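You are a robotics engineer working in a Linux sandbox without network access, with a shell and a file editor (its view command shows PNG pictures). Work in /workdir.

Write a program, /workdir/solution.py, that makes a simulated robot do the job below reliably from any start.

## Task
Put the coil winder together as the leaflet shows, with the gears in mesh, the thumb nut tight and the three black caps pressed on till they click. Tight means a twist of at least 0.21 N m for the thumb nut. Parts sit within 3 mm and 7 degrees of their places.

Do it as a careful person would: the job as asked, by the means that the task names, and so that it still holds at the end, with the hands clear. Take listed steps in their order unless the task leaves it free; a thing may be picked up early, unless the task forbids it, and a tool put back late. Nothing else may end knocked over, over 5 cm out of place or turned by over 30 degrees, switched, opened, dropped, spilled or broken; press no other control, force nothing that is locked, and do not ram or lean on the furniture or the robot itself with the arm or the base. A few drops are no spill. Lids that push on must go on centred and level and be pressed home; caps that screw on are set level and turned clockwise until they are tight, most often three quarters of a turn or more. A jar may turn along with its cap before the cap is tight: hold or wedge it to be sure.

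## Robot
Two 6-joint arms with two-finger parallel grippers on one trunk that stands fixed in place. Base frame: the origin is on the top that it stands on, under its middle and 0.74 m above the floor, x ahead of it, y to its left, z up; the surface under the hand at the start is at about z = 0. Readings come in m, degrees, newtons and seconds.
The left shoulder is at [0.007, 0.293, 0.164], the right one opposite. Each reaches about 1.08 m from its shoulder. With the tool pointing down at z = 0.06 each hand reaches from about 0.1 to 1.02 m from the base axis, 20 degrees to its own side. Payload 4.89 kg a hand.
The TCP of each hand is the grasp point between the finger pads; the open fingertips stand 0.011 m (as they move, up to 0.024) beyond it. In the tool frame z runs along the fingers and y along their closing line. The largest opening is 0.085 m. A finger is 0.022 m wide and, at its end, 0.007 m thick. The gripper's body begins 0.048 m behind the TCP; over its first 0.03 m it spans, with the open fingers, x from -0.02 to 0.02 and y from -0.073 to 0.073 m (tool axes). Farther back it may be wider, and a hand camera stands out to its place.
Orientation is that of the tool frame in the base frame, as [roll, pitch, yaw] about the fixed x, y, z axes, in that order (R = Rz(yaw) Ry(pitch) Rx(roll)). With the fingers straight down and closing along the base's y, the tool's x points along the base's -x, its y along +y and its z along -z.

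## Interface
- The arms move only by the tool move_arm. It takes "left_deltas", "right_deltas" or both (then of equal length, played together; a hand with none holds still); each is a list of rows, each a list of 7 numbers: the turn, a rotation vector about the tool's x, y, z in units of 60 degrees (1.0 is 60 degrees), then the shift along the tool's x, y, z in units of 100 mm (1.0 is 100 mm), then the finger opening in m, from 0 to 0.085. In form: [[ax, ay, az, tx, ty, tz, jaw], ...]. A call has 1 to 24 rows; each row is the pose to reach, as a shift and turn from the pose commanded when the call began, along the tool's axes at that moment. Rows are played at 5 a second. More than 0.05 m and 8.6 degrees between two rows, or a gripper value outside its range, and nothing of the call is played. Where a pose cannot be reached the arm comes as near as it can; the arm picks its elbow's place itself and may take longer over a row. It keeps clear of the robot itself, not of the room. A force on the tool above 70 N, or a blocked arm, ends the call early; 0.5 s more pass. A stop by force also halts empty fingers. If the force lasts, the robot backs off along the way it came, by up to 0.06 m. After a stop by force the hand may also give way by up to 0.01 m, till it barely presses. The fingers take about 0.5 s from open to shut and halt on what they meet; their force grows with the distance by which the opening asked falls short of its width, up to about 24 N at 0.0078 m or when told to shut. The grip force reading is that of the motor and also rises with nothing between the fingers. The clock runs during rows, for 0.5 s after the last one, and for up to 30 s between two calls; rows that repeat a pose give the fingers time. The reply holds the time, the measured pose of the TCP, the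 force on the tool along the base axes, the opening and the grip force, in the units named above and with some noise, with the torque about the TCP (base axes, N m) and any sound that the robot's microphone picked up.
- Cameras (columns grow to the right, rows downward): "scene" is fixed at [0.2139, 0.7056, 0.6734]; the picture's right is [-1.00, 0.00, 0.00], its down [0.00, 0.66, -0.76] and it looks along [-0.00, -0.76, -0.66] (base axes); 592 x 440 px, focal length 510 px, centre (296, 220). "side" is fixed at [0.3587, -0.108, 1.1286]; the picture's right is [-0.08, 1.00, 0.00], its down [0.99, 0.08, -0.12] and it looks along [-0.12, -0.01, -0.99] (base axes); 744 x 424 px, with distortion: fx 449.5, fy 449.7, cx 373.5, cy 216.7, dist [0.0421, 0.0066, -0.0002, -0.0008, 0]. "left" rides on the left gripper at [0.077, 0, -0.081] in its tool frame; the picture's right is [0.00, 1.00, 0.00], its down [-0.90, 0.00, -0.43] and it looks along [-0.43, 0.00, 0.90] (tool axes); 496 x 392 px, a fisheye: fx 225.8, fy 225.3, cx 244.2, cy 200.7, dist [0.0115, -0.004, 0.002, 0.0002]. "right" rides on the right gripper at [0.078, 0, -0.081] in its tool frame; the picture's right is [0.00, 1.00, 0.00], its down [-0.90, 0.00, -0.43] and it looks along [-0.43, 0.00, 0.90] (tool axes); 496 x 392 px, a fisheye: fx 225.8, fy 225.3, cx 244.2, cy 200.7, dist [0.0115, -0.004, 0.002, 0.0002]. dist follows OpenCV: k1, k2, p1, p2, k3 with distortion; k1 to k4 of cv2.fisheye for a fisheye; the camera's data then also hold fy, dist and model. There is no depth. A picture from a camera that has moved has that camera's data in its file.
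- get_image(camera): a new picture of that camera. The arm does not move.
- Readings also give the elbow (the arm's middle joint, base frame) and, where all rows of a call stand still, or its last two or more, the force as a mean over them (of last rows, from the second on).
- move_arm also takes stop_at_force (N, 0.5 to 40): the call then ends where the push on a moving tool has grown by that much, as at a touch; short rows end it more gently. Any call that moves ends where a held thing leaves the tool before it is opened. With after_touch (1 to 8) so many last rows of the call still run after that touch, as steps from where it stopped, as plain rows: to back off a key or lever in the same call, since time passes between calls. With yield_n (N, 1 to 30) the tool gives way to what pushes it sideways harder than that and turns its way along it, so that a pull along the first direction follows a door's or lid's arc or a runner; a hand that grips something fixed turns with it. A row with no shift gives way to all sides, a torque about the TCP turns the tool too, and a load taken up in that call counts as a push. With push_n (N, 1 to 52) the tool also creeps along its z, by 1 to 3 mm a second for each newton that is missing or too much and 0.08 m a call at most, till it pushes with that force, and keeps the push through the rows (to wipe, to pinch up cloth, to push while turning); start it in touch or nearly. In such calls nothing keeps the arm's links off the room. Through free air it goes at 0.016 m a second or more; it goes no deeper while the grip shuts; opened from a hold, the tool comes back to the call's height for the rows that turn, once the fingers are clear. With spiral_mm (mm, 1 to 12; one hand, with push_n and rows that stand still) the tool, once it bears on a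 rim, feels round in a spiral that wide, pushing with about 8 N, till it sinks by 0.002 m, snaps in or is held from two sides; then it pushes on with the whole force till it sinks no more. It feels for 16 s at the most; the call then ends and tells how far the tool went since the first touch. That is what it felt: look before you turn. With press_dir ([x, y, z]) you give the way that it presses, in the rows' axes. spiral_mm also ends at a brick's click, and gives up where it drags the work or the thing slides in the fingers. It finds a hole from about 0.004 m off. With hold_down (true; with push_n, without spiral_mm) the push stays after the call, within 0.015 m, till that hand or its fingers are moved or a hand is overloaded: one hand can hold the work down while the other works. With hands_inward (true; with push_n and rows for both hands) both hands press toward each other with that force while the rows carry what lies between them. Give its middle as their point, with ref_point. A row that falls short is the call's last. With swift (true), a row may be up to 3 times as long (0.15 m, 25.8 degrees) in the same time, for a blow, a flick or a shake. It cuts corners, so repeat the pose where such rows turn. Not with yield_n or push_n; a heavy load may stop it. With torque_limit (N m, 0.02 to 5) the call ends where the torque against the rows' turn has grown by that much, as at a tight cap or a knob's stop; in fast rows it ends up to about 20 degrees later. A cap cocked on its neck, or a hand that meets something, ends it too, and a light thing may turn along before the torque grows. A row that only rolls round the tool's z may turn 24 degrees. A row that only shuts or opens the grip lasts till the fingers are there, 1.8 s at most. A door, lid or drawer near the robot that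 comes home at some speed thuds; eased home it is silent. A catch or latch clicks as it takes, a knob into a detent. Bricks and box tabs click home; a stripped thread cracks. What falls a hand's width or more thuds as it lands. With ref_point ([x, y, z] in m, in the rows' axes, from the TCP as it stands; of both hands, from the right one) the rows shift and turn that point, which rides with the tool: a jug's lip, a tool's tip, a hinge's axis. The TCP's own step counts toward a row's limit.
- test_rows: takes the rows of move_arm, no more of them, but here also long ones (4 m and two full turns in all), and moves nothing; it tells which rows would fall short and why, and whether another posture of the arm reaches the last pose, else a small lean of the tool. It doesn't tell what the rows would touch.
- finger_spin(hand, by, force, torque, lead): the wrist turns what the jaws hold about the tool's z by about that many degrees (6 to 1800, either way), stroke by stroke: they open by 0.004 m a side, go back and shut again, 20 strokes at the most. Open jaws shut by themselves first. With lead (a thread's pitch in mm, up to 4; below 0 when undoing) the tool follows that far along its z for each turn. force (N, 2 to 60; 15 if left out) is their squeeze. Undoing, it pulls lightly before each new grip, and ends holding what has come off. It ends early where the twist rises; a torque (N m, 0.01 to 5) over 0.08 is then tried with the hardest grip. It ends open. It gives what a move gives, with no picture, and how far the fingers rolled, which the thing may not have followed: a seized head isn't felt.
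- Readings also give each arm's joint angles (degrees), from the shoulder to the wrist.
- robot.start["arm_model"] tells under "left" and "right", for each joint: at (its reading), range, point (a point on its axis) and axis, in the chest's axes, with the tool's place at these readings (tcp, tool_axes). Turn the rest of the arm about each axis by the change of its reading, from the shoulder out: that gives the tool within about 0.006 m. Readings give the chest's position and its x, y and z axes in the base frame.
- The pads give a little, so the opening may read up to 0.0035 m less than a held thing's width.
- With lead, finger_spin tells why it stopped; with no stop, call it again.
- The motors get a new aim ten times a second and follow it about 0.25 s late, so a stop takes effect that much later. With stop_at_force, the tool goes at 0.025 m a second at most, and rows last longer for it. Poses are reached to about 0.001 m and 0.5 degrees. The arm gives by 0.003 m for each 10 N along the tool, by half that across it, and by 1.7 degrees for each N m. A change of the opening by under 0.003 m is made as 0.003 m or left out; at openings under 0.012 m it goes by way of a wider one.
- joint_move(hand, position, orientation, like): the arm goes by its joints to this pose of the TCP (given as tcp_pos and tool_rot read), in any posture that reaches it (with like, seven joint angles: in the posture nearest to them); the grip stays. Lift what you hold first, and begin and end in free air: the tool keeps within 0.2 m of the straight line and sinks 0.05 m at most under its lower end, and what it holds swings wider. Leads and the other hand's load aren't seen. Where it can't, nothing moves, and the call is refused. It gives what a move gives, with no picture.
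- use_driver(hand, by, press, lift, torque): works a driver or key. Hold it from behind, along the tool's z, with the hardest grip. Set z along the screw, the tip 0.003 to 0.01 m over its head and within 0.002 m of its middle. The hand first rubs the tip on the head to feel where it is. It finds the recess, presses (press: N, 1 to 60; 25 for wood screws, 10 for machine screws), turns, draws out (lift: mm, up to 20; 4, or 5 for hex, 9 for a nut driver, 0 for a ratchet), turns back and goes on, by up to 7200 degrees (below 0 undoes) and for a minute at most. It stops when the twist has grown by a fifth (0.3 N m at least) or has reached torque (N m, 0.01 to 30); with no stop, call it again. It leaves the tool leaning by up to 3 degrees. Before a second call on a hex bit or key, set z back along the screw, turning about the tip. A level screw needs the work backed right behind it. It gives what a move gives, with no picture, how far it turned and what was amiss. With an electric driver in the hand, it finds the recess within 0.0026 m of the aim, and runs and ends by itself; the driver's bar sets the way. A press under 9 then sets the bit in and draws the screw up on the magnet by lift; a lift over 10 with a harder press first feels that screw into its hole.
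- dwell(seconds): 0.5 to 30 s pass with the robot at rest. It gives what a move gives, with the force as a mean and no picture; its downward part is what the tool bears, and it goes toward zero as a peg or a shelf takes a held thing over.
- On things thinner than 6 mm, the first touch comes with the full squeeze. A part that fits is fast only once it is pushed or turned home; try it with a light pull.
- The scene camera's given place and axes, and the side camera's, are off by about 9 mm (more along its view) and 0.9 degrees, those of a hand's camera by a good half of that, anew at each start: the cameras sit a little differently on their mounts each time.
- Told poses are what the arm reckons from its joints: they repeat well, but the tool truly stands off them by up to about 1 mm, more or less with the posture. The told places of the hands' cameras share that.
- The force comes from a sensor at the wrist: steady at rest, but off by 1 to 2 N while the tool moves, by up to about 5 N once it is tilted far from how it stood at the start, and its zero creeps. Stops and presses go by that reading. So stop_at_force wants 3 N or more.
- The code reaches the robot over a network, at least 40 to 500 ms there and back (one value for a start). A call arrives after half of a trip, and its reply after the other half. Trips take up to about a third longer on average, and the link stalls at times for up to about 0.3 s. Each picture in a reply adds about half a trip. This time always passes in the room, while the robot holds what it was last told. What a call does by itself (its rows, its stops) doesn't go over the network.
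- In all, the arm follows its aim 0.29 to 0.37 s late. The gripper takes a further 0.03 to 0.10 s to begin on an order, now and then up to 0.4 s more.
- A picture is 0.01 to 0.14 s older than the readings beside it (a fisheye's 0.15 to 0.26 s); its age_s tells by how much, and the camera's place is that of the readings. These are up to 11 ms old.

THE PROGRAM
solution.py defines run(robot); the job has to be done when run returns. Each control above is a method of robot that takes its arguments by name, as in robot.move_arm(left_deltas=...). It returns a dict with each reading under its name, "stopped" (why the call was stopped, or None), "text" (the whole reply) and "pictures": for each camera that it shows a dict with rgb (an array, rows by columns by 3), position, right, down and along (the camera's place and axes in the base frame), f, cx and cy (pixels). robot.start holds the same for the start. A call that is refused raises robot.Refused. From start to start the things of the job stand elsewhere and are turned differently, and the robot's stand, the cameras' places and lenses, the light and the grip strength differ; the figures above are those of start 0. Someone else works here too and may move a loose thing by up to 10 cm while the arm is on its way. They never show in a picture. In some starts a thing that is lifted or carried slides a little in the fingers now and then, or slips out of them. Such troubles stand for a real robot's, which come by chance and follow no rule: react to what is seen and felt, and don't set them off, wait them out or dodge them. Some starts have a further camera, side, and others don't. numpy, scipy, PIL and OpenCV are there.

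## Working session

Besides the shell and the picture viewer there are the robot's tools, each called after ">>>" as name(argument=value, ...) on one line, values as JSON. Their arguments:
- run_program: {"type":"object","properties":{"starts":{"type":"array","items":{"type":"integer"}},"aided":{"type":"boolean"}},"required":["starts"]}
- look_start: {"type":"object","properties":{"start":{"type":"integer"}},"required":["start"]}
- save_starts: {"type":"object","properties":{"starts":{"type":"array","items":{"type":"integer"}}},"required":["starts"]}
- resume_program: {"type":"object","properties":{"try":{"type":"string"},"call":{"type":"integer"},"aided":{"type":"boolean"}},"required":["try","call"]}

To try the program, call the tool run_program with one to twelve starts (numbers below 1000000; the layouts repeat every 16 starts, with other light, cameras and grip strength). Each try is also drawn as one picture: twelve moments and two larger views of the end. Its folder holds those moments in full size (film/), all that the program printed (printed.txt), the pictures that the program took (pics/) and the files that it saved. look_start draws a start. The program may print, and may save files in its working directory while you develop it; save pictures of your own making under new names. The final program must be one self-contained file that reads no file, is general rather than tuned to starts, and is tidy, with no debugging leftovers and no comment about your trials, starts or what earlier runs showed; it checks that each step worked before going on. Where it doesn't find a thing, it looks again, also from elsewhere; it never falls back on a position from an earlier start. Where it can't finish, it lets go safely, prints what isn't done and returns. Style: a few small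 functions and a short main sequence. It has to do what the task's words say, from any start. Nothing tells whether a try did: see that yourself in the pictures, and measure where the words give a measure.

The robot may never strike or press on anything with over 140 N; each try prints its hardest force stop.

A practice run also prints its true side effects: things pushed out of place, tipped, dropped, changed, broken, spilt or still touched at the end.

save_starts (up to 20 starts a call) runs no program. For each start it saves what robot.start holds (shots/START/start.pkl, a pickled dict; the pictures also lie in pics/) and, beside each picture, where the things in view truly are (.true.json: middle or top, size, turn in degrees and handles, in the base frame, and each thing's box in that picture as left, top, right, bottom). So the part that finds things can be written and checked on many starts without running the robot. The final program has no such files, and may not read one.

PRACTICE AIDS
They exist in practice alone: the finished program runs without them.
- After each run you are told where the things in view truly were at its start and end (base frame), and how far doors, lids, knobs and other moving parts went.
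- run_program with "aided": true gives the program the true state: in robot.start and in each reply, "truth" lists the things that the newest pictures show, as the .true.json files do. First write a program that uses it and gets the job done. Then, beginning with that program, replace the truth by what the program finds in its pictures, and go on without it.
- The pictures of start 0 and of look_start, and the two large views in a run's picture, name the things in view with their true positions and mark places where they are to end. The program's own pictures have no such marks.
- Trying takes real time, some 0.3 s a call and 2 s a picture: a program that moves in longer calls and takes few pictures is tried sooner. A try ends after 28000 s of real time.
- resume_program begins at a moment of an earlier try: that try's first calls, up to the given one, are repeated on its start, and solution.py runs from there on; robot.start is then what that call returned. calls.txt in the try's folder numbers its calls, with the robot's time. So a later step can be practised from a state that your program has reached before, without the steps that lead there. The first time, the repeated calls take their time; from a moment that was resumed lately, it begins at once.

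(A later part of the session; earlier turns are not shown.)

```bash
cd /workdir; ls runs runs/010_start10 | head -80; sed -n '185,310p' runs/010_start10/log.txt | cut -c1-330
```

```text
runs:
002_start0
003_start0
004_start0
005_start0
006_start0
007_start1
007_start10
007_start11
007_start13
007_start15
007_start2
007_start3
007_start4
007_start5
007_start6
007_start8
007_start9
008_start1
009_start1
009_start10
010_start1
010_start10

runs/010_start10:
007.pkl
010.pkl
012.pkl
014.pkl
016.pkl
018.pkl
020.pkl
025.pkl
028.pkl
030.pkl
032.pkl
034.pkl
036.pkl
038.pkl
041.pkl
044.pkl
048.pkl
053.pkl
058.pkl
061.pkl
064.pkl
068.pkl
072.pkl
077.pkl
080.pkl
085.pkl
089.pkl
099.pkl
103.pkl
108.pkl
113.pkl
116.pkl
121.pkl
125.pkl
135.pkl
139.pkl
144.pkl
149.pkl
152.pkl
157.pkl
161.pkl
171.pkl
175.pkl
180.pkl
183.pkl
185.pkl
187.pkl
191.pkl
195.pkl
200.pkl
204.pkl
215.pkl
219.pkl
224.pkl
229.pkl
175 l LOOK take<pick thumb nut [163, 51, 8] yaw -75.0 tilt 0
176 l 296s take<pick  p=[162.8  51.   97.3] y=-74.5 t=0.1 F=[-0.2, 0.2, -0.7] Tz=-0.02 w=29.9 g=29.9 
177 l 298s travel<set_on  p=[163.   50.8 135. ] y=-74.9 t=0.1 F=[-0.5, 0.4, -0.8] Tz=-0.02 w=29.9 g=30.2 
178 l 303s travel<set_on  p=[276.7 179.1 134.8] y=90.3 t=0.1 F=[-0.6, -0.4, -0.4] Tz=-0.01 w=29.9 g=30.5 
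179 l 305s travel<set_on  p=[276.9 177.7 127.3] y=89.7 t=0.1 F=[-0.1, 0.3, -0.1] Tz=0.0 w=29.9 g=30.7 
180 l LOOK set_on thumb nut [277, 178, 108] yaw 90.0 tilt 0
181 l 307s set_on {'stop_at_force': 4} p=[276.9 178.3 112.8] y=89.7 t=0.0 F=[-0.6, 0.6, 0.8] Tz=-0.01 w=29.9 g=30.4 stopped in row 1 (left hand): FORCE
# foot 0.08540055069672486 seat 0.078
182 l 374s  finger_spin{'by': 1800, 'force': 24, 'torque': 0.3, 'lead': 2.0} p=[276.5 178.1 108.1] y=-169.6 t=0.8 F=[0.3, 0.0, 0.6] Tz=-0.01 w=44.7 g=0.0 fingers rolled: 1160.0 strokes: 7
# : [24.4, -17.6, 0.0, 141.6, 124.2, 90.8, -145.2]
left_elbow: [-0.0598, 0.4671, 0.5691]
right_tcp_pos: [0.3718, -0.2897, 0.3]
right_tool_rot: [-179.8, 0.2, -179.8]
right_contact_force: [-0.2, 0.1, 0.3]
right_mean force: [-0.15, 0.02, -0.02]
right_ft_torque: [-0.03, -0.02, -0.01]
right_gripper_width: 0.0853
right_gripper_force: 0.0
right_joint angles: [-0.5, -25.4, 0.0, 116.3, 91.1, 90.2, -0.7]
right_elbow: [-0.1219, -0.411, 0.5479]
chest position: [-0.0001, -0.0, 0.1639]
chest axes: [[1.0, 0.0, 0.0], [0.0, 1.0, 0.0], [0.0, 0.0, 1.0]]
head pan, tilt: [7.6, 67.0]
fingers rolled: 1160.0
strokes: 7
183 l LOOK  thumb nut [277, 178, 89] yaw 11.0 tilt 0
184 l 440s  finger_spin{'by': 1800, 'force': 24, 'torque': 0.3, 'lead': 2.0} p=[274.6 178.  105.1] y=-179.5 t=0.4 F=[-0.1, 0.4, 0.1] Tz=-0.01 w=44.7 g=0.2 fingers rolled: 910.0 strokes: 6
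# s: [24.2, -17.6, 0.0, 142.1, 124.7, 90.4, -155.3]
left_elbow: [-0.0601, 0.466, 0.5689]
right_tcp_pos: [0.3718, -0.2897, 0.3]
right_tool_rot: [-179.8, 0.2, -179.8]
right_contact_force: [-0.1, -0.4, -0.3]
right_mean force: [-0.22, 0.04, -0.07]
right_ft_torque: [0.04, -0.02, -0.01]
right_gripper_width: 0.0853
right_gripper_force: 0.0
right_joint angles: [-0.5, -25.4, 0.0, 116.3, 91.1, 90.2, -0.7]
right_elbow: [-0.1219, -0.411, 0.5479]
chest position: [-0.0001, -0.0, 0.1639]
chest axes: [[1.0, 0.0, 0.0], [0.0, 1.0, 0.0], [0.0, 0.0, 1.0]]
head pan, tilt: [7.6, 67.0]
fingers rolled: 910.0
strokes: 6
185 l LOOK  thumb nut [277, 178, 86] yaw -179.0 tilt 0
186 l 477s  finger_spin{'by': 1800, 'force': 24, 'torque': 0.3, 'lead': 2.0} p=[276.8 177.8 104.2] y=-68.9 t=0.8 F=[0.3, -0.5, 0.8] Tz=-0.03 w=44.7 g=0.1 fingers rolled: 303.0 strokes: 4 stopped: the twist at the wrist rose to the torque asked for
# : [-0.0558, 0.4652, 0.5701]
right_tcp_pos: [0.3718, -0.2897, 0.3]
right_tool_rot: [-179.8, 0.2, -179.8]
right_contact_force: [-0.4, -0.2, 0.0]
right_mean force: [-0.23, -0.01, -0.01]
right_ft_torque: [0.01, -0.06, 0.0]
right_gripper_width: 0.0853
right_gripper_force: 0.0
right_joint angles: [-0.5, -25.4, 0.0, 116.3, 91.1, 90.2, -0.7]
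right_elbow: [-0.1219, -0.411, 0.5479]
chest position: [-0.0001, -0.0, 0.1639]
chest axes: [[1.0, 0.0, 0.0], [0.0, 1.0, 0.0], [0.0, 0.0, 1.0]]
head pan, tilt: [7.6, 67.0]
fingers rolled: 303.0
strokes: 4
stopped: the twist at the wrist rose to the torque asked for
187 l LOOK  brake pad [277, 178, 65] yaw 89.0 tilt 0; wire spool [277, 178, 41] yaw 9.0 tilt 0; pressure plate [277, 178, 73] yaw 90.0 tilt 0; thumb nut [277, 178, 85] yaw -108.0 tilt 0
188 l 479s grip<release  p=[276.8 177.7 104.2] y=-68.9 t=0.8 F=[0.3, -0.6, 1.0] Tz=-0.03 w=44.7 g=0.1 
189 l 481s release<done  p=[276.5 177.6 164.5] y=-68.9 t=0.5 F=[0.1, -0.1, 0.5] Tz=-0.02 w=44.7 g=0.2 
190 l 482s done  p=[276.5 177.6 164.5] y=-68.9 t=0.5 F=[-0.1, -0.3, 0.4] Tz=-0.03 w=84.8 g=0.0 
191 l LOOK done 
192 l 484s travel<park  p=[276.4 178.8 299.6] y=-68.9 t=0.4 F=[-0.3, -0.5, 0.1] Tz=-0.02 w=84.8 g=0.0 
193 l 487s travel<park  p=[370.6 339.1 300. ] y=-0.2 t=0.2 F=[-0.5, -0.8, 0.7] Tz=-0.02 w=84.8 g=0.0 
194 r 488s travel<outlooks  p=[ 369.6 -289.9  300. ] y=0.2 t=0.3 F=[0.3, -0.3, 0.0] Tz=0.01 w=85.3 g=0.0 
195 r LOOK outlooks<candidates 
196 r 493s travel<hover  p=[163.7 111.6 166.1] y=71.0 t=17.9 F=[0.1, -0.2, 1.1] Tz=0.0 w=85.3 g=0.1 
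197 r 494s travel<hover  p=[163.8 110.9 135.9] y=71.5 t=17.9 F=[-0.4, 0.0, 1.5] Tz=0.02 w=85.3 g=0.1 
198 r 497s travel<hover  p=[ 147.4 -137.5  132.4] y=71.2 t=18.3 F=[-0.2, 0.0, 1.0] Tz=0.03 w=85.3 g=0.2 the right forearm leant on something, up to 57 N hardest press of base, trunk or arm so far: 33 N stops so far: 1 stopped in row 9 (right hand): the arm was blocked;  is now the measured one
199 r 498s travel<hover  p=[ 148.2 -144.8  124.6] y=71.3 t=18.6 F=[-0.4, -0.1, 1.3] Tz=0.02 w=85.3 g=0.1 the right forearm leant on something, up to 57 N hardest press of base, trunk or arm so far: 49 N stops so far: 2 stopped in row 3 (right hand): the arm was blocked (forearm on something outside);  is now the measured one
200 r LOOK hover<pick 
201 r 500s take<pick  p=[ 143.  -172.2   76.6] y=71.3 t=17.8 F=[-0.5, 0.3, 1.1] Tz=0.03 w=29.6 g=0.0 hardest press of base, trunk or arm so far: 49 N stops so far: 2
202 r 502s take<pick {'stop_at_force': 5} p=[ 140.9 -182.2   48.2] y=71.3 t=17.8 F=[-0.2, -0.2, 1.2] Tz=0.02 w=29.6 g=0.0 hardest press of base, trunk or arm so far: 49 N stops so far: 2
203 r 504s grip<take  p=[ 140.9 -182.1   48.2] y=71.3 t=17.7 F=[-0.1, 0.0, 1.3] Tz=0.02 w=16.9 g=32.5 hardest press of base, trunk or arm so far: 49 N stops so far: 2
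204 r LOOK take<pick chuck pinion [139, -185, 22] yaw -88.0 tilt 0
205 r 505s take<pick  p=[ 141.6 -181.4   74.7] y=71.2 t=18.3 F=[0.0, -0.4, 0.3] Tz=0.0 w=16.9 g=32.8 the right forearm leant on something, up to 56 N hardest press of base, trunk or arm so far: 49 N stops so far: 3 stopped in row 3 (right hand): the arm was blocked (forearm on something outside);  is now the measured one
206 r 506s travel<pick  p=[ 140.4 -182.8   77.4] y=71.1 t=19.1 F=[0.0, -0.3, 0.4] Tz=-0.01 w=16.9 g=32.7 the right forearm leant on something, up to 90 N hardest press of base, trunk or arm so far: 84 N stops so far: 4 stopped in row 2 (right hand): the arm was blocked (forearm on something outside);  is now the measured one
207 r 509s travel<pick  p=[163.3 113.4 102.1] y=71.3 t=17.7 F=[-0.3, -0.3, 0.3] Tz=0.03 w=16.9 g=32.6 the right forearm leant on something, up to 24 N hardest press of base, trunk or arm so far: 84 N stops so far: 4
208 r 511s travel<pick  p=[164.4 113.8  55.7] y=71.3 t=17.9 F=[0.0, 0.0, 0.5] Tz=0.01 w=16.9 g=32.8 hardest press of base, trunk or arm so far: 84 N stops so far: 4
209 r 512s pick {'stop_at_force': 3} p=[164.4 113.3  44.2] y=71.3 t=17.9 F=[0.0, 0.3, 2.0] Tz=0.03 w=16.9 g=33.4 hardest press of base, trunk or arm so far: 84 N stops so far: 4 stopped in row 2 (right hand): FORCE
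210 r 514s grip<release  p=[164.4 113.3  44.2] y=71.3 t=17.9 F=[0.0, 0.0, 1.3] Tz=0.02 w=29.9 g=0.0 hardest press of base, trunk or arm so far: 84 N stops so far: 4
211 r 516s release<pick  p=[164.4 113.4 104.6] y=71.3 t=17.9 F=[-0.1, 0.2, 0.8] Tz=0.02 w=29.9 g=0.2 hardest press of base, trunk or arm so far: 84 N stops so far: 4
212 r 517s pick  p=[164.4 113.2 134.8] y=71.4 t=0.0 F=[-0.2, -0.4, -0.3] Tz=0.01 w=29.9 g=0.1 hardest press of base, trunk or arm so far: 84 N stops so far: 4
213 r 519s travel<hover  p=[163.5 111.2 134.5] y=79.0 t=0.1 F=[0.0, 0.0, -0.6] Tz=-0.02 w=85.3 g=0.1 hardest press of base, trunk or arm so far: 84 N stops so far: 4
214 r 520s travel<hover  p=[162.5 110.3 102.6] y=79.0 t=0.1 F=[0.0, -0.1, 0.1] Tz=-0.01 w=85.3 g=0.1 hardest press of base, trunk or arm so far: 84 N stops so far: 4
215 r LOOK hover<pick chuck pinion [163, 110, 18] yaw -88.0 tilt 0
216 r 522s take<pick  p=[164.3 111.8  71.7] y=79.0 t=0.0 F=[-0.2, -0.1, 0.4] Tz=0.0 w=29.6 g=0.0 hardest press of base, trunk or arm so far: 84 N stops so far: 4
217 r 524s take<pick {'stop_at_force': 5} p=[163.4 110.8  42.1] y=79.0 t=0.0 F=[-0.4, 0.1, 0.0] Tz=0.01 w=29.6 g=0.0 hardest press of base, trunk or arm so far: 84 N stops so far: 4
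218 r 526s grip<take  p=[163.4 110.7  42.2] y=79.0 t=0.1 F=[0.2, -0.4, -0.3] Tz=0.02 w=17.7 g=33.2 hardest press of base, trunk or arm so far: 84 N stops so far: 4
219 r LOOK take<pick 
220 r 528s take<pick  p=[163.3 110.4 112. ] y=79.0 t=0.0 F=[-0.2, 0.0, -1.5] Tz=-0.02 w=17.7 g=32.7 hardest press of base, trunk or arm so far: 84 N stops so far: 4
221 r 529s travel<set_on  p=[163.4 110.7 135.2] y=79.0 t=0.0 F=[-0.4, -0.1, -1.0] Tz=-0.01 w=17.7 g=33.1 hardest press of base, trunk or arm so far: 84 N stops so far: 4
222 r 531s travel<set_on  p=[278.1  63.8 134.1] y=89.6 t=0.5 F=[-0.4, -0.3, -0.9] Tz=-0.01 w=17.7 g=33.2 hardest press of base, trunk or arm so far: 84 N stops so far: 4
223 r 533s travel<set_on  p=[278.3  64.2  84.6] y=90.1 t=0.3 F=[-0.3, 0.0, -0.6] Tz=-0.01 w=17.7 g=32.8 hardest press of base, trunk or arm so far: 84 N stops so far: 4
224 r LOOK set_on chuck pinion [278, 64, 60] yaw -77.0 tilt 0
225 r 535s set_on {'stop_at_force': 4} p=[278.1  64.2  58. ] y=90.1 t=0.3 F=[-0.7, -0.7, 1.4] Tz=0.0 w=17.7 g=32.7 hardest press of base, trunk or arm so far: 84 N stops so far: 4 stopped in row 2 (right hand): FORCE
# foot 0.015799204115431356 seat 0.0155
226 r 537s grip<release  p=[278.1  64.2  58. ] y=90.1 t=0.3 F=[-0.1, -0.5, 0.5] Tz=0.02 w=29.6 g=0.0 hardest press of base, trunk or arm so far: 84 N stops so far: 4
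227 r 538s release<done  p=[278.2  64.  118.1] y=90.1 t=0.2 F=[-0.5, -0.6, -0.6] Tz=-0.02 w=29.6 g=0.1 hardest press of base, trunk or arm so far: 84 N stops so far: 4
228 r 540s done  p=[278.2  64.  118. ] y=90.1 t=0.3 F=[-0.3, -0.1, -0.7] Tz=-0.01 w=85.3 g=0.1 hardest press of base, trunk or arm so far: 84 N stops so far: 4
229 r LOOK done chuck pinion [277, 64, 34] yaw -77.0 tilt 0
230 r 543s travel<park  p=[278.6  64.1 299.8] y=90.1 t=0.4 F=[0.3, -0.4, -0.3] Tz=-0.01 w=85.3 g=0.1 hardest press of base, trunk or arm so far: 84 N stops so far: 4
231 r 546s travel<park  p=[ 370.4 -289.9  299.8] y=0.1 t=0.1 F=[-0.6, 0.1, 0.2] Tz=0.01 w=85.3 g=0.0 hardest press of base, trunk or arm so far: 84 N stops so far: 4
232 l 547s travel<outlooks  p=[370.5 340.4 300. ] y=-0.3 t=0.2 F=[0.0, -0.5, 0.8] Tz=-0.02 w=84.8 g=0.1 hardest press of base, trunk or arm so far: 84 N stops so far: 4
233 l LOOK outlooks<candidates 
234 l 551s travel<hover  p=[162.8  50.9 163.1] y=-26.5 t=18.2 F=[1.0, 0.6, 1.1] Tz=0.02 w=84.8 g=0.0 hardest press of base, trunk or arm so far: 84 N stops so far: 4
235 l 552s travel<hover  p=[161.7  50.8 135.4] y=-27.0 t=17.9 F=[0.5, 0.2, 0.9] Tz=0.0 w=84.8 g=0.0 hardest press of base, trunk or arm so far: 84 N stops so far: 4
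236 l 555s travel<hover  p=[243.9 325.5 118.3] y=-26.9 t=17.7 F=[0.3, 0.0, 1.1] Tz=-0.03 w=84.8 g=0.1 hardest press of base, trunk or arm so far: 84 N stops so far: 4
237 l 557s travel<hover  p=[244.1 327.2  87.8] y=-26.9 t=18.2 F=[0.7, 0.1, 1.2] Tz=0.0 w=84.8 g=0.1 hardest press of base, trunk or arm so far: 84 N stops so far: 4
238 l LOOK hover<pick 
239 l 558s take<pick  p=[237.3 331.3  59.5] y=-26.9 t=18.1 F=[1.0, 0.1, 1.1] Tz=0.0 w=47.6 g=0.0 hardest press of base, trunk or arm so far: 84 N stops so far: 4
240 l 560s take<pick {'stop_at_force': 5} p=[227.8 334.1  30.6] y=-26.9 t=17.8 F=[0.6, -0.2, 1.2] Tz=-0.03 w=47.6 g=0.0 hardest press of base, trunk or arm so far: 84 N stops so far: 4
241 l 562s grip<take  p=[227.9 334.   30.7] y=-26.9 t=18.2 F=[0.4, -0.1, 1.4] Tz=-0.02 w=33.3 g=27.9 hardest press of base, trunk or arm so far: 84 N stops so far: 4
242 l LOOK take<pick guide pulley [226, 335, 11] yaw -75.0 tilt 0
243 l 564s take<pick  p=[227.4 334.6  99.9] y=-26.9 t=17.9 F=[0.2, 0.8, 0.0] Tz=0.0 w=33.3 g=28.0 hardest press of base, trunk or arm so far: 84 N stops so far: 4
244 l 567s travel<pick  p=[165.3  49.2 100.8] y=-26.6 t=17.8 F=[0.4, 0.6, 0.7] Tz=-0.01 w=33.3 g=28.0 hardest press of base, trunk or arm so far: 84 N stops so far: 4
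245 l 568s travel<pick  p=[164.9  50.   38.9] y=-27.1 t=18.0 F=[0.7, 0.2, 0.6] Tz=0.0 w=33.3 g=27.6 hardest press of base, trunk or arm so far: 84 N stops so far: 4
246 l 570s pick {'stop_at_force': 3} p=[164.7  50.1  26.2] y=-27.1 t=18.1 F=[0.6, 0.1, 1.6] Tz=-0.01 w=33.3 g=27.7 hardest press of base, trunk or arm so far: 84 N stops so far: 4 stopped in row 2 (left hand): FORCE
247 l 572s grip<release  p=[164.7  50.1  26.2] y=-27.1 t=18.1 F=[0.6, -0.1, 1.1] Tz=-0.02 w=48.1 g=0.0 hardest press of base, trunk or arm so far: 84 N stops so far: 4
248 l 573s release<pick  p=[164.8  50.   86.2] y=-27.1 t=18.1 F=[0.5, 0.1, 0.1] Tz=-0.04 w=48.1 g=0.0 hardest press of base, trunk or arm so far: 84 N stops so far: 4
249 l 575s pick  p=[165.   50.1 135.8] y=-27.1 t=0.4 F=[0.2, -0.4, 1.0] Tz=-0.02 w=48.1 g=0.0 hardest press of base, trunk or arm so far: 84 N stops so far: 4
250 l 577s travel<hover  p=[162.2  50.6 134.7] y=-74.7 t=0.2 F=[0.2, -0.1, 1.2] Tz=-0.01 w=85.3 g=0.0 hardest press of base, trunk or arm so far: 84 N stops so far: 4
```

```bash
cd /workdir; sed -n '310,420p' runs/010_start10/log.txt | sed 's/hardest press of base, trunk or arm so far/HP/' | cut -c1-260; cat dev/kin.py; cat dev/show.py
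```

```text
250 l 577s travel<hover  p=[162.2  50.6 134.7] y=-74.7 t=0.2 F=[0.2, -0.1, 1.2] Tz=-0.01 w=85.3 g=0.0 HP: 84 N stops so far: 4
251 l 579s travel<hover  p=[161.2  51.5  84. ] y=-74.6 t=0.2 F=[-0.1, 0.0, 1.4] Tz=-0.01 w=85.3 g=0.1 HP: 84 N stops so far: 4
252 l LOOK hover<pick guide pulley [163, 51, 7] yaw -75.0 tilt 0
253 l 580s take<pick  p=[162.6  51.5  54.9] y=-74.6 t=0.3 F=[0.4, -0.3, 1.5] Tz=0.0 w=48.1 g=0.0 HP: 84 N stops so far: 4
254 l 583s take<pick {'stop_at_force': 5} p=[162.4  51.4  24.3] y=-74.6 t=0.2 F=[0.4, -0.4, 1.3] Tz=0.0 w=48.1 g=0.0 HP: 84 N stops so far: 4
255 l 584s grip<take  p=[162.4  51.4  24.3] y=-74.6 t=0.2 F=[0.1, -0.3, 1.8] Tz=0.0 w=34.1 g=28.7 HP: 84 N stops so far: 4
256 l LOOK take<pick 
257 l 586s take<pick  p=[162.4  51.5  94.2] y=-74.6 t=0.2 F=[-0.2, 0.2, 0.3] Tz=-0.01 w=34.1 g=28.0 HP: 84 N stops so far: 4
258 l 588s travel<set_on  p=[162.3  51.4 134.8] y=-74.6 t=0.2 F=[0.1, 0.1, 0.7] Tz=-0.01 w=34.1 g=28.2 HP: 84 N stops so far: 4
259 l 593s travel<set_on  p=[254.4 117.1 135. ] y=90.1 t=0.3 F=[-0.4, -0.9, 0.8] Tz=-0.01 w=34.1 g=28.8 HP: 84 N stops so far: 4
260 l 594s travel<set_on  p=[254.8 116.9  95.8] y=90.0 t=0.1 F=[0.0, -0.3, 1.2] Tz=-0.01 w=34.1 g=28.0 HP: 84 N stops so far: 4
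261 l LOOK set_on guide pulley [255, 117, 79] yaw 90.0 tilt 0
262 l 597s set_on {'stop_at_force': 4} p=[254.9 116.7  59.3] y=90.0 t=0.2 F=[0.2, -0.3, 2.2] Tz=0.0 w=34.1 g=28.6 HP: 84 N stops so far: 4 stopped in row 3 (left hand): FORCE
# foot 0.03499905945800873 seat 0.0355
263 l 599s grip<release  p=[254.9 116.7  59.3] y=90.0 t=0.2 F=[0.1, -0.2, 1.4] Tz=-0.01 w=48.1 g=0.1 HP: 84 N stops so far: 4
264 l 600s release<done  p=[254.9 116.6 119.3] y=90.0 t=0.1 F=[0.1, -0.4, 0.4] Tz=-0.02 w=48.1 g=0.1 HP: 84 N stops so far: 4
265 l 602s done  p=[254.9 116.6 119.2] y=90.0 t=0.2 F=[0.2, -0.4, 0.4] Tz=-0.03 w=84.8 g=0.0 HP: 84 N stops so far: 4
266 l LOOK done guide pulley [255, 116, 42] yaw 90.0 tilt 0
267 l 605s travel<park  p=[254.5 116.8 300.4] y=90.0 t=0.4 F=[0.3, -0.9, 0.7] Tz=-0.02 w=84.8 g=0.1 HP: 84 N stops so far: 4
268 l 608s travel<park  p=[369.5 339.7 299.8] y=0.1 t=0.3 F=[-0.1, -0.6, 0.8] Tz=-0.01 w=84.8 g=0.0 HP: 84 N stops so far: 4
269 r 609s travel<outlooks  p=[ 370.2 -290.   299.8] y=0.0 t=0.1 F=[-0.3, 0.0, 0.0] Tz=0.0 w=85.3 g=0.1 HP: 84 N stops so far: 4
270 r LOOK outlooks<candidates 
271 r 614s travel<hover  p=[162.7 111.4 165.9] y=61.1 t=26.1 F=[-0.1, -0.1, 2.2] Tz=0.04 w=85.3 g=0.1 HP: 84 N stops so far: 4
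272 r 615s travel<hover  p=[163.6 110.8 135.7] y=61.1 t=26.0 F=[-0.2, 0.1, 2.0] Tz=0.04 w=85.3 g=0.1 HP: 84 N stops so far: 4
273 r 619s travel<hover  p=[ 155.9 -190.4  123.9] y=61.3 t=25.9 F=[-0.3, 0.0, 1.5] Tz=0.01 w=85.3 g=0.0 the right forearm leant on something, up to 51 N HP: 84 N stops so far: 5 stopped in row 12 (right hand): the arm was blocked;  is now the measured one
274 r 620s travel<hover  p=[ 154.7 -210.7  114. ] y=61.0 t=26.2 F=[-0.3, 0.0, 1.9] Tz=0.02 w=85.3 g=0.0 the right forearm leant on something, up to 29 N HP: 84 N stops so far: 6 stopped in row 3 (right hand): the arm was blocked;  is now the measured one
275 r LOOK hover<pick 
276 r 622s take<pick  p=[ 152.9 -220.8  103.7] y=60.9 t=26.3 F=[-0.3, 0.1, 2.3] Tz=0.04 w=34.1 g=0.0 the right forearm leant on something, up to 37 N HP: 84 N stops so far: 7 stopped in row 3 (right hand): the arm was blocked (forearm on something outside);  i
277 r 626s take<pick {'stop_at_force': 5} p=[ 141.6 -269.6   41.9] y=61.0 t=26.1 F=[0.1, 0.4, 1.9] Tz=0.02 w=34.1 g=0.0 the right forearm leant on something, up to 9 N HP: 84 N stops so far: 7
278 r 628s grip<take  p=[ 141.6 -269.5   42.1] y=61.6 t=26.1 F=[-0.1, 0.4, 1.9] Tz=0.01 w=20.0 g=28.0 HP: 84 N stops so far: 7
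279 r LOOK take<pick 
280 r 630s take<pick  p=[ 141.  -258.5   56.1] y=61.1 t=26.1 F=[-0.1, 0.0, 1.6] Tz=0.03 w=20.0 g=28.1 the right forearm leant on something, up to 50 N HP: 84 N stops so far: 8 stopped in row 3 (right hand): the arm was blocked (forearm on something outside);  
281 r 631s travel<pick  p=[ 141.4 -258.2   61.7] y=61.0 t=26.1 F=[0.1, 0.1, 1.5] Tz=0.02 w=20.0 g=28.0 the right forearm leant on something, up to 36 N HP: 84 N stops so far: 9 stopped in row 2 (right hand): the arm was blocked (forearm on something outside); 
282 r 634s travel<pick  p=[165.  115.3 100.1] y=61.0 t=26.0 F=[-0.3, -0.1, 1.7] Tz=0.03 w=20.0 g=28.2 the right forearm leant on something, up to 15 N HP: 84 N stops so far: 9
283 r 636s travel<pick  p=[165.8 114.3  49.9] y=61.5 t=25.7 F=[0.0, 0.2, 2.0] Tz=0.03 w=20.0 g=28.3 HP: 84 N stops so far: 9
284 r 637s pick {'stop_at_force': 3} p=[165.6 114.1  37.9] y=61.5 t=26.1 F=[-0.5, 0.3, 2.7] Tz=0.04 w=20.0 g=28.3 HP: 84 N stops so far: 9 stopped in row 2 (right hand): FORCE
285 r 639s grip<release  p=[165.6 114.1  37.9] y=61.5 t=26.1 F=[-0.2, 0.0, 2.0] Tz=0.01 w=34.1 g=0.0 HP: 84 N stops so far: 9
286 r 641s release<pick  p=[165.9 114.   98. ] y=61.5 t=26.0 F=[-0.3, 0.1, 1.5] Tz=0.0 w=34.1 g=0.1 HP: 84 N stops so far: 9
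287 r 642s pick  p=[165.5 114.1 135. ] y=61.4 t=0.4 F=[-0.4, -0.5, -0.8] Tz=0.01 w=34.1 g=0.1 HP: 84 N stops so far: 9
288 r 644s travel<hover  p=[163.6 111.1 135. ] y=79.2 t=0.3 F=[0.1, -0.3, -0.3] Tz=-0.01 w=85.3 g=0.1 HP: 84 N stops so far: 9
289 r 646s travel<hover  p=[162.6 111.   95.5] y=78.8 t=0.0 F=[-0.1, -0.8, 0.2] Tz=0.01 w=85.3 g=0.2 HP: 84 N stops so far: 9
290 r LOOK hover<pick idler gear [163, 109, 10] yaw -93.0 tilt 0
291 r 648s take<pick  p=[164.  109.3  65.1] y=78.9 t=0.0 F=[-0.4, -0.7, 0.2] Tz=0.0 w=33.5 g=0.1 HP: 84 N stops so far: 9
292 r 650s take<pick {'stop_at_force': 5} p=[163.2 109.7  35.2] y=79.4 t=0.1 F=[-0.1, -0.1, 0.5] Tz=0.0 w=33.5 g=0.1 HP: 84 N stops so far: 9
293 r 652s grip<take  p=[163.2 109.6  35.3] y=79.4 t=0.1 F=[-0.2, -0.1, 0.5] Tz=-0.01 w=19.5 g=31.3 HP: 84 N stops so far: 9
294 r LOOK take<pick 
295 r 654s take<pick  p=[163.3 108.9 105.7] y=78.8 t=0.1 F=[0.0, 0.2, -0.2] Tz=0.0 w=19.5 g=31.0 HP: 84 N stops so far: 9
296 r 655s travel<set_on  p=[163.  109.2 135.1] y=78.8 t=0.1 F=[0.0, -0.3, -0.6] Tz=0.0 w=19.5 g=30.8 HP: 84 N stops so far: 9
297 r 657s travel<set_on  p=[277.8  34.1 134.7] y=89.8 t=0.4 F=[-0.3, 0.2, 0.0] Tz=0.01 w=19.5 g=31.3 HP: 84 N stops so far: 9
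298 r 658s travel<set_on  p=[277.9  33.7  93.8] y=89.8 t=0.4 F=[-0.4, -0.6, 0.0] Tz=-0.01 w=19.5 g=31.1 HP: 84 N stops so far: 9
299 r LOOK set_on idler gear [277, 34, 68] yaw -83.0 tilt 0
300 r 661s set_on {'stop_at_force': 4} p=[278.   33.3  61.1] y=89.8 t=0.3 F=[-0.6, -1.0, -0.4] Tz=0.01 w=19.5 g=30.3 HP: 84 N stops so far: 9 stopped in row 2 (right hand): FORCE
# foot 0.025799852946057772 seat 0.0155
301 r 664s twist {'push_n': 3} p=[278.4  33.7  56.6] y=114.2 t=0.5 F=[-0.2, -0.3, 0.1] Tz=0.02 w=19.5 g=30.6 HP: 84 N stops so far: 9
# foot 0.021302075421898117
302 r 668s twist {'push_n': 3} p=[277.9  34.1  51.2] y=65.9 t=0.3 F=[-0.6, -3.8, 3.3] Tz=0.02 w=19.5 g=31.2 HP: 84 N stops so far: 9
# foot 0.015900802938285837
303 r 669s  {'stop_at_force': 4} p=[278.   34.2  51.1] y=65.8 t=0.3 F=[-0.2, -0.7, 0.9] Tz=-0.02 w=19.5 g=30.8 HP: 84 N stops so far: 9 stopped in row 2 (right hand): FORCE
# foot 0.01580056992817295
304 r 670s grip<release  p=[278.   34.2  51.1] y=65.8 t=0.3 F=[-0.4, -0.4, 0.1] Tz=-0.01 w=33.5 g=0.1 HP: 84 N stops so far: 9
305 r 672s release<done  p=[277.9  33.5 111.2] y=65.8 t=0.4 F=[-0.1, -0.3, 0.1] Tz=0.01 w=33.5 g=0.1 HP: 84 N stops so far: 9
306 r 674s done  p=[277.8  33.6 111. ] y=65.8 t=0.4 F=[-0.5, 0.0, -0.2] Tz=0.01 w=85.3 g=0.1 HP: 84 N stops so far: 9
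307 r LOOK done idler gear [277, 34, 26] yaw -105.0 tilt 0
308 r 676s travel<outlooks  p=[277.7  33.6 299.9] y=65.8 t=0.4 F=[-0.6, -0.3, -0.4] Tz=0.0 w=85.3 g=0.0 HP: 84 N stops so far: 9
309 r 679s travel<outlooks  p=[ 370.6 -290.6  300. ] y=-0.1 t=0.0 F=[-0.3, -0.1, -0.2] Tz=-0.02 w=85.3 g=0.1 HP: 84 N stops so far: 9
310 r LOOK outlooks<candidates 
311 r 683s travel<outlooks  p=[398.7  81.  300.6] y=-0.1 t=0.1 F=[-0.2, -0.5, 0.3] Tz=0.02 w=85.3 g=0.1 HP: 84 N stops so far: 9
312 r LOOK outlooks<candidates 
313 r 687s travel<outlooks  p=[ 371.5 -290.1  299.8] y=90.1 t=0.3 F=[-0.4, -0.4, -0.2] Tz=-0.01 w=85.3 g=0.0 HP: 84 N stops so far: 9
314 r LOOK outlooks<candidates 
315 r 693s travel<outlooks  p=[ 370.5 -289.8  300.2] y=-89.9 t=0.2 F=[-0.5, -0.5, 0.0] Tz=0.01 w=85.3 g=0.0 HP: 84 N stops so far: 9
316 r LOOK outlooks<candidates 
317 r 698s travel<hover  p=[ 273.4 -271.4  135.6] y=34.8 t=0.2 F=[0.0, -0.2, 0.2] Tz=0.01 w=85.3 g=0.0 HP: 84 N stops so far: 9
318 r 699s travel<hover  p=[ 275.  -272.3   85.7] y=34.7 t=0.2 F=[-0.3, -0.9, -0.2] Tz=-0.01 w=85.3 g=0.0 HP: 84 N stops so far: 9
319 r LOOK hover<pick 
320 r 701s take<pick  p=[ 274.1 -272.6   56.1] y=34.2 t=0.5 F=[-0.3, -0.3, 0.7] Tz=0.01 w=69.9 g=0.0 HP: 84 N stops so far: 9
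321 r 703s take<pick {'stop_at_force': 5} p=[ 274.  -272.3   25.3] y=34.7 t=0.2 F=[0.0, -0.3, 0.0] Tz=-0.01 w=69.9 g=0.0 HP: 84 N stops so far: 9
322 r 705s grip<take  p=[ 274.  -272.3   25.4] y=34.7 t=0.2 F=[0.0, -0.2, 1.2] Tz=0.01 w=55.9 g=28.4 HP: 84 N stops so far: 9
323 r LOOK take<pick crank gear [273, -272, 23] yaw -93.0 tilt 0
324 r 706s take<pick  p=[ 274.3 -272.4   95.2] y=34.7 t=0.2 F=[-0.2, -0.3, -0.5] Tz=-0.01 w=55.9 g=28.3 HP: 84 N stops so far: 9
325 r 708s travel<set_on  p=[ 274.1 -272.1  134.5] y=34.7 t=0.2 F=[0.1, -0.4, -0.5] Tz=0.0 w=55.9 g=28.6 HP: 84 N stops so far: 9
326 r 711s travel<set_on  p=[277.9 -10.6 135.1] y=89.7 t=0.0 F=[0.2, -0.6, -0.1] Tz=0.0 w=55.9 g=28.5 HP: 84 N stops so far: 9
327 r 712s travel<set_on  p=[278.6 -11.5  79.7] y=90.2 t=nan F=[-0.3, 0.2, -0.2] Tz=-0.01 w=55.9 g=28.6 HP: 84 N stops so far: 9
328 r LOOK set_on crank gear [278, -11, 77] yaw -38.0 tilt 0
329 r 714s set_on {'stop_at_force': 4} p=[278.1 -11.4  65.1] y=90.2 t=nan F=[-0.6, -0.4, -0.5] Tz=0.0 w=55.9 g=28.0 HP: 84 N stops so far: 9 stopped in row 1 (right hand): FORCE
# foot 0.04370020031184394 seat 0.0155
330 r 721s set_on {'push_n': 8, 'spiral_mm': 4} p=[277.6 -11.1  46.1] y=90.1 t=0.4 F=[0.2, 0.5, 0.8] Tz=-0.02 w=55.9 g=28.0 the right tool went since the first touch: [-0.0003, 0.0001, -0.0001] HP: 84 N stops so far: 9 stopped in row 3 (right hand): it sank an
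# foot 0.02470072180986703
331 r 723s twist {'push_n': 3} p=[277.8 -10.9  41.2] y=114.1 t=0.1 F=[-0.1, -0.4, 0.4] Tz=0.02 w=55.9 g=28.7 HP: 84 N stops so far: 9
# foot 0.01979979780367226
332 r 725s  {'stop_at_force': 4} p=[277.9 -10.8  37.3] y=114.0 t=0.1 F=[-0.7, -0.2, 1.2] Tz=0.02 w=55.9 g=28.1 HP: 84 N stops so far: 9 stopped in row 2 (right hand): FORCE
# foot 0.015899797803672254
333 r 726s grip<release  p=[277.9 -10.8  37.2] y=114.0 t=0.1 F=[-0.1, -0.3, 0.4] Tz=0.01 w=69.9 g=0.0 HP: 84 N stops so far: 9
334 r 728s release<done  p=[277.7 -10.9 110.4] y=114.0 t=0.1 F=[-0.5, -0.4, -0.4] Tz=0.0 w=69.9 g=0.2 HP: 84 N stops so far: 9
335 r 730s done  p=[277.7 -10.9 110.3] y=114.0 t=0.1 F=[-0.2, -0.3, 0.0] Tz=0.02 w=84.8 g=0.0 HP: 84 N stops so far: 9
336 r LOOK done idler gear [277, 33, 26] yaw -126.0 tilt 0; crank gear [277, -11, 35] yaw -14.0 tilt 0
337 r 732s travel<outlooks  p=[277.7 -11.3 299.9] y=114.0 t=0.1 F=[-0.3, 0.1, -0.1] Tz=0.0 w=84.8 g=0.0 HP: 84 N stops so far: 9
338 r 736s travel<outlooks  p=[ 370.1 -289.9  299.4] y=0.0 t=0.1 F=[-0.5, 0.3, -0.5] Tz=-0.01 w=84.8 g=0.1 HP: 84 N stops so far: 9
339 r LOOK outlooks<candidates 
340 r 741s travel<hover  p=[162.2 111.2 165.5] y=57.6 t=9.9 F=[-0.6, -0.4, 0.2] Tz=-0.02 w=84.8 g=0.1 HP: 84 N stops so far: 9
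341 r 742s travel<hover  p=[163.9 110.4 134.8] y=57.6 t=9.9 F=[-0.6, -0.6, 1.1] Tz=0.03 w=84.8 g=0.0 HP: 84 N stops so far: 9
342 r 745s travel<hover  p=[ 215.3 -174.9  121.3] y=57.0 t=10.1 F=[-0.2, 0.3, 0.5] Tz=0.01 w=84.8 g=0.1 HP: 84 N stops so far: 9
343 r 746s travel<hover  p=[ 216.1 -174.5   92.7] y=57.6 t=10.0 F=[-0.3, -0.2, 0.6] Tz=-0.01 w=84.8 g=0.0 HP: 84 N stops so far: 9
344 r LOOK hover<pick 
345 r 748s take<pick  p=[ 213.7 -178.6   62.1] y=57.6 t=10.1 F=[0.1, 0.1, 1.0] Tz=0.0 w=30.7 g=0.0 HP: 84 N stops so far: 9
346 r 751s take<pick {'stop_at_force': 5} p=[ 210.1 -181.9   32.3] y=57.6 t=10.1 F=[-0.4, 0.1, 1.2] Tz=0.04 w=30.7 g=0.1 HP: 84 N stops so far: 9
347 r 752s grip<take  p=[ 210.1 -182.    32.3] y=57.1 t=10.1 F=[-0.2, 0.0, 1.2] Tz=0.01 w=16.4 g=30.5 HP: 84 N stops so far: 9
348 r LOOK take<pick 
349 r 754s take<pick  p=[ 209.9 -182.1  100. ] y=57.5 t=9.8 F=[-0.4, -0.2, 0.6] Tz=0.01 w=16.4 g=30.9 HP: 84 N stops so far: 9
350 r 757s travel<pick  p=[164.3 111.6  99.2] y=57.6 t=10.1 F=[-0.2, -0.5, 0.5] Tz=-0.02 w=16.4 g=30.6 HP: 84 N stops so far: 9
351 r 758s travel<pick  p=[164.5 112.   40.7] y=57.6 t=10.1 F=[-0.2, -0.1, 1.0] Tz=0.02 w=16.4 g=31.0 HP: 84 N stops so far: 9
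import pickle, numpy as np
from scipy.spatial.transform import Rotation as Ro
from scipy.optimize import least_squares
np.set_printoptions(suppress=True,precision=4,linewidth=200)
S=pickle.load(open('/workdir/shots/10/start.pkl','rb'))
def fk(side,q):
    m=S['arm_model'][side]; P=np.array(m['point'])+[0,0,.164]; A=np.array(m['axis']); t=np.array(m['tcp'])+[0,0,.164]; R=np.array(m['tool_axes']).T
    for j in range(7):
        if j==2: continue
        r=Ro.from_rotvec(A[j]/np.linalg.norm(A[j])*np.radians(q[j]-m['at'][j])).as_matrix()
        P[j+1:]=(P[j+1:]-P[j])@r.T+P[j]; A[j+1:]=A[j+1:]@r.T; t=r@(t-P[j])+P[j]; R=r@R
    return P,A,t,R
def tool(yaw,lean=0): return Ro.from_euler('ZY',[yaw,180-lean],degrees=True)
def ik(side,p,R,q0=None):
    q0=np.array(q0 if q0 is not None else [0,0,0,95,95,90,0],float)
    def res(q):
        P,A,t,Rr=fk(side,q); return np.r_[(t-p)*1000,Ro.from_matrix(Rr.T@R).as_rotvec()*300,q[2]]
    z=least_squares(res,q0); return z.x,np.abs(z.fun).max()
if __name__=='__main__':
    for p,y in [((0.2328,-0.2043,0.1332),52.1),((0.3154,-0.2442,0.09),35),((0.36,-0.38,0.3),0),((0.38,-0.08,0.09),46),((0.3,-0.05,0.135),46)]:
        q,e=ik('right',np.array(p),tool(y).as_matrix(),[40,0,0,95,95,90,0]); P,A,t,R=fk('right',q); print(p,q.round(1),e.round(2)); print(P[[1,3,4,5,6]])
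import pickle, sys, numpy as np, cv2
from PIL import Image
def load(f): return pickle.load(open(f,'rb'))
def sheet(ims, cols, out, scale=1):
    h=max(i.shape[0] for i in ims); w=max(i.shape[1] for i in ims)
    rows=(len(ims)+cols-1)//cols
    S=np.zeros((rows*h,cols*w,3),np.uint8)
    for k,i in enumerate(ims):
        if i.ndim==2: i=np.dstack([i]*3)
        S[(k//cols)*h:(k//cols)*h+i.shape[0],(k%cols)*w:(k%cols)*w+i.shape[1]]=i
    if scale!=1: S=cv2.resize(S,None,fx=scale,fy=scale,interpolation=cv2.INTER_CUBIC)
    Image.fromarray(S).save(out)
```

```bash
cd /workdir; ls; ls shots shots/10 shots/10/pics; ls runs/010_start10 | grep -v pkl; ls runs/010_start10/film; head -c 1500 runs/010_start10/calls.txt
```

```text
dev
pics
runs
shots
solution.py
start0
v
shots:
0
1
10
11
12
13
14
15
2
3
4
5
6
7
8
9

shots/10:
pics
start.pkl

shots/10/pics:
000_left.json
000_left.png
000_left.true.json
000_right.json
000_right.png
000_right.true.json
000_scene.json
000_scene.png
000_scene.true.json
000_side.json
000_side.png
000_side.true.json
calls.txt
film
film.png
log.txt
pics
printed.txt
solution.py
00_0s.png
01_25s.png
02_70s.png
03_92s.png
04_117s.png
05_167s.png
06_215s.png
07_303s.png
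08_504s.png
09_626s.png
10_861s.png
11_930s.png
1 1.2 s move_arm
2 4.9 s move_arm
3 7.9 s move_arm
4 9.2 s move_arm
5 12.1 s move_arm
6 13.4 s move_arm
7 13.6 s get_image
8 17.7 s move_arm
9 19.0 s move_arm
10 19.2 s get_image
11 21.3 s move_arm
12 21.5 s get_image
13 25.1 s move_arm
14 25.3 s get_image
15 27.4 s move_arm
16 27.6 s get_image
17 31.2 s move_arm
18 31.5 s get_image
19 33.5 s move_arm
20 33.7 s get_image
21 36.0 s move_arm
22 39.5 s move_arm
23 42.6 s move_arm
24 43.9 s move_arm
25 44.1 s get_image
26 48.2 s move_arm
27 49.5 s move_arm
28 49.7 s get_image
29 51.7 s move_arm
30 51.9 s get_image
31 55.6 s move_arm
32 55.8 s get_image
33 58.0 s move_arm
34 58.3 s get_image
35 61.9 s move_arm
36 62.1 s get_image
37 64.2 s move_arm
38 64.4 s get_image
39 66.7 s move_arm
40 70.2 s move_arm
41 70.4 s get_image
42 72.6 s move_arm
43 74.1 s move_arm
44 74.3 s get_image
45 75.8 s move_arm
46 78.0 s move_arm
47 79.7 s move_arm
48 79.9 s get_image
49 81.7 s move_arm
50 83.2 s move_arm
51 86.9 s move_arm
52 88.2 s move_arm
53 88.4 s get_image
54 90.2 s move_arm
55 91.9 s move_arm
56 93.4 s move_arm
57 94.9 s move_arm
58 95.1 s get_image
59 97.3 s move_arm
60 100.8 s move_arm
61 101.0 s get_image
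62 103.5 s move_arm
63 104.7 s move_arm
64 105.0 s get_image
65 106.4 s move_arm
66 108.6 s move_arm
67 110.3 s move_arm
68 110.5 s get_image
69 112.1 s move_arm
70 113.4 s move_arm
71 116.7 s move_arm
72 116.9 s get_image
73 121.4 s move_arm
74 123.5 s move_arm
75 125.0 s move_arm
76 126.5 s move_arm
77 126.7 s get_image
78 129.1
```

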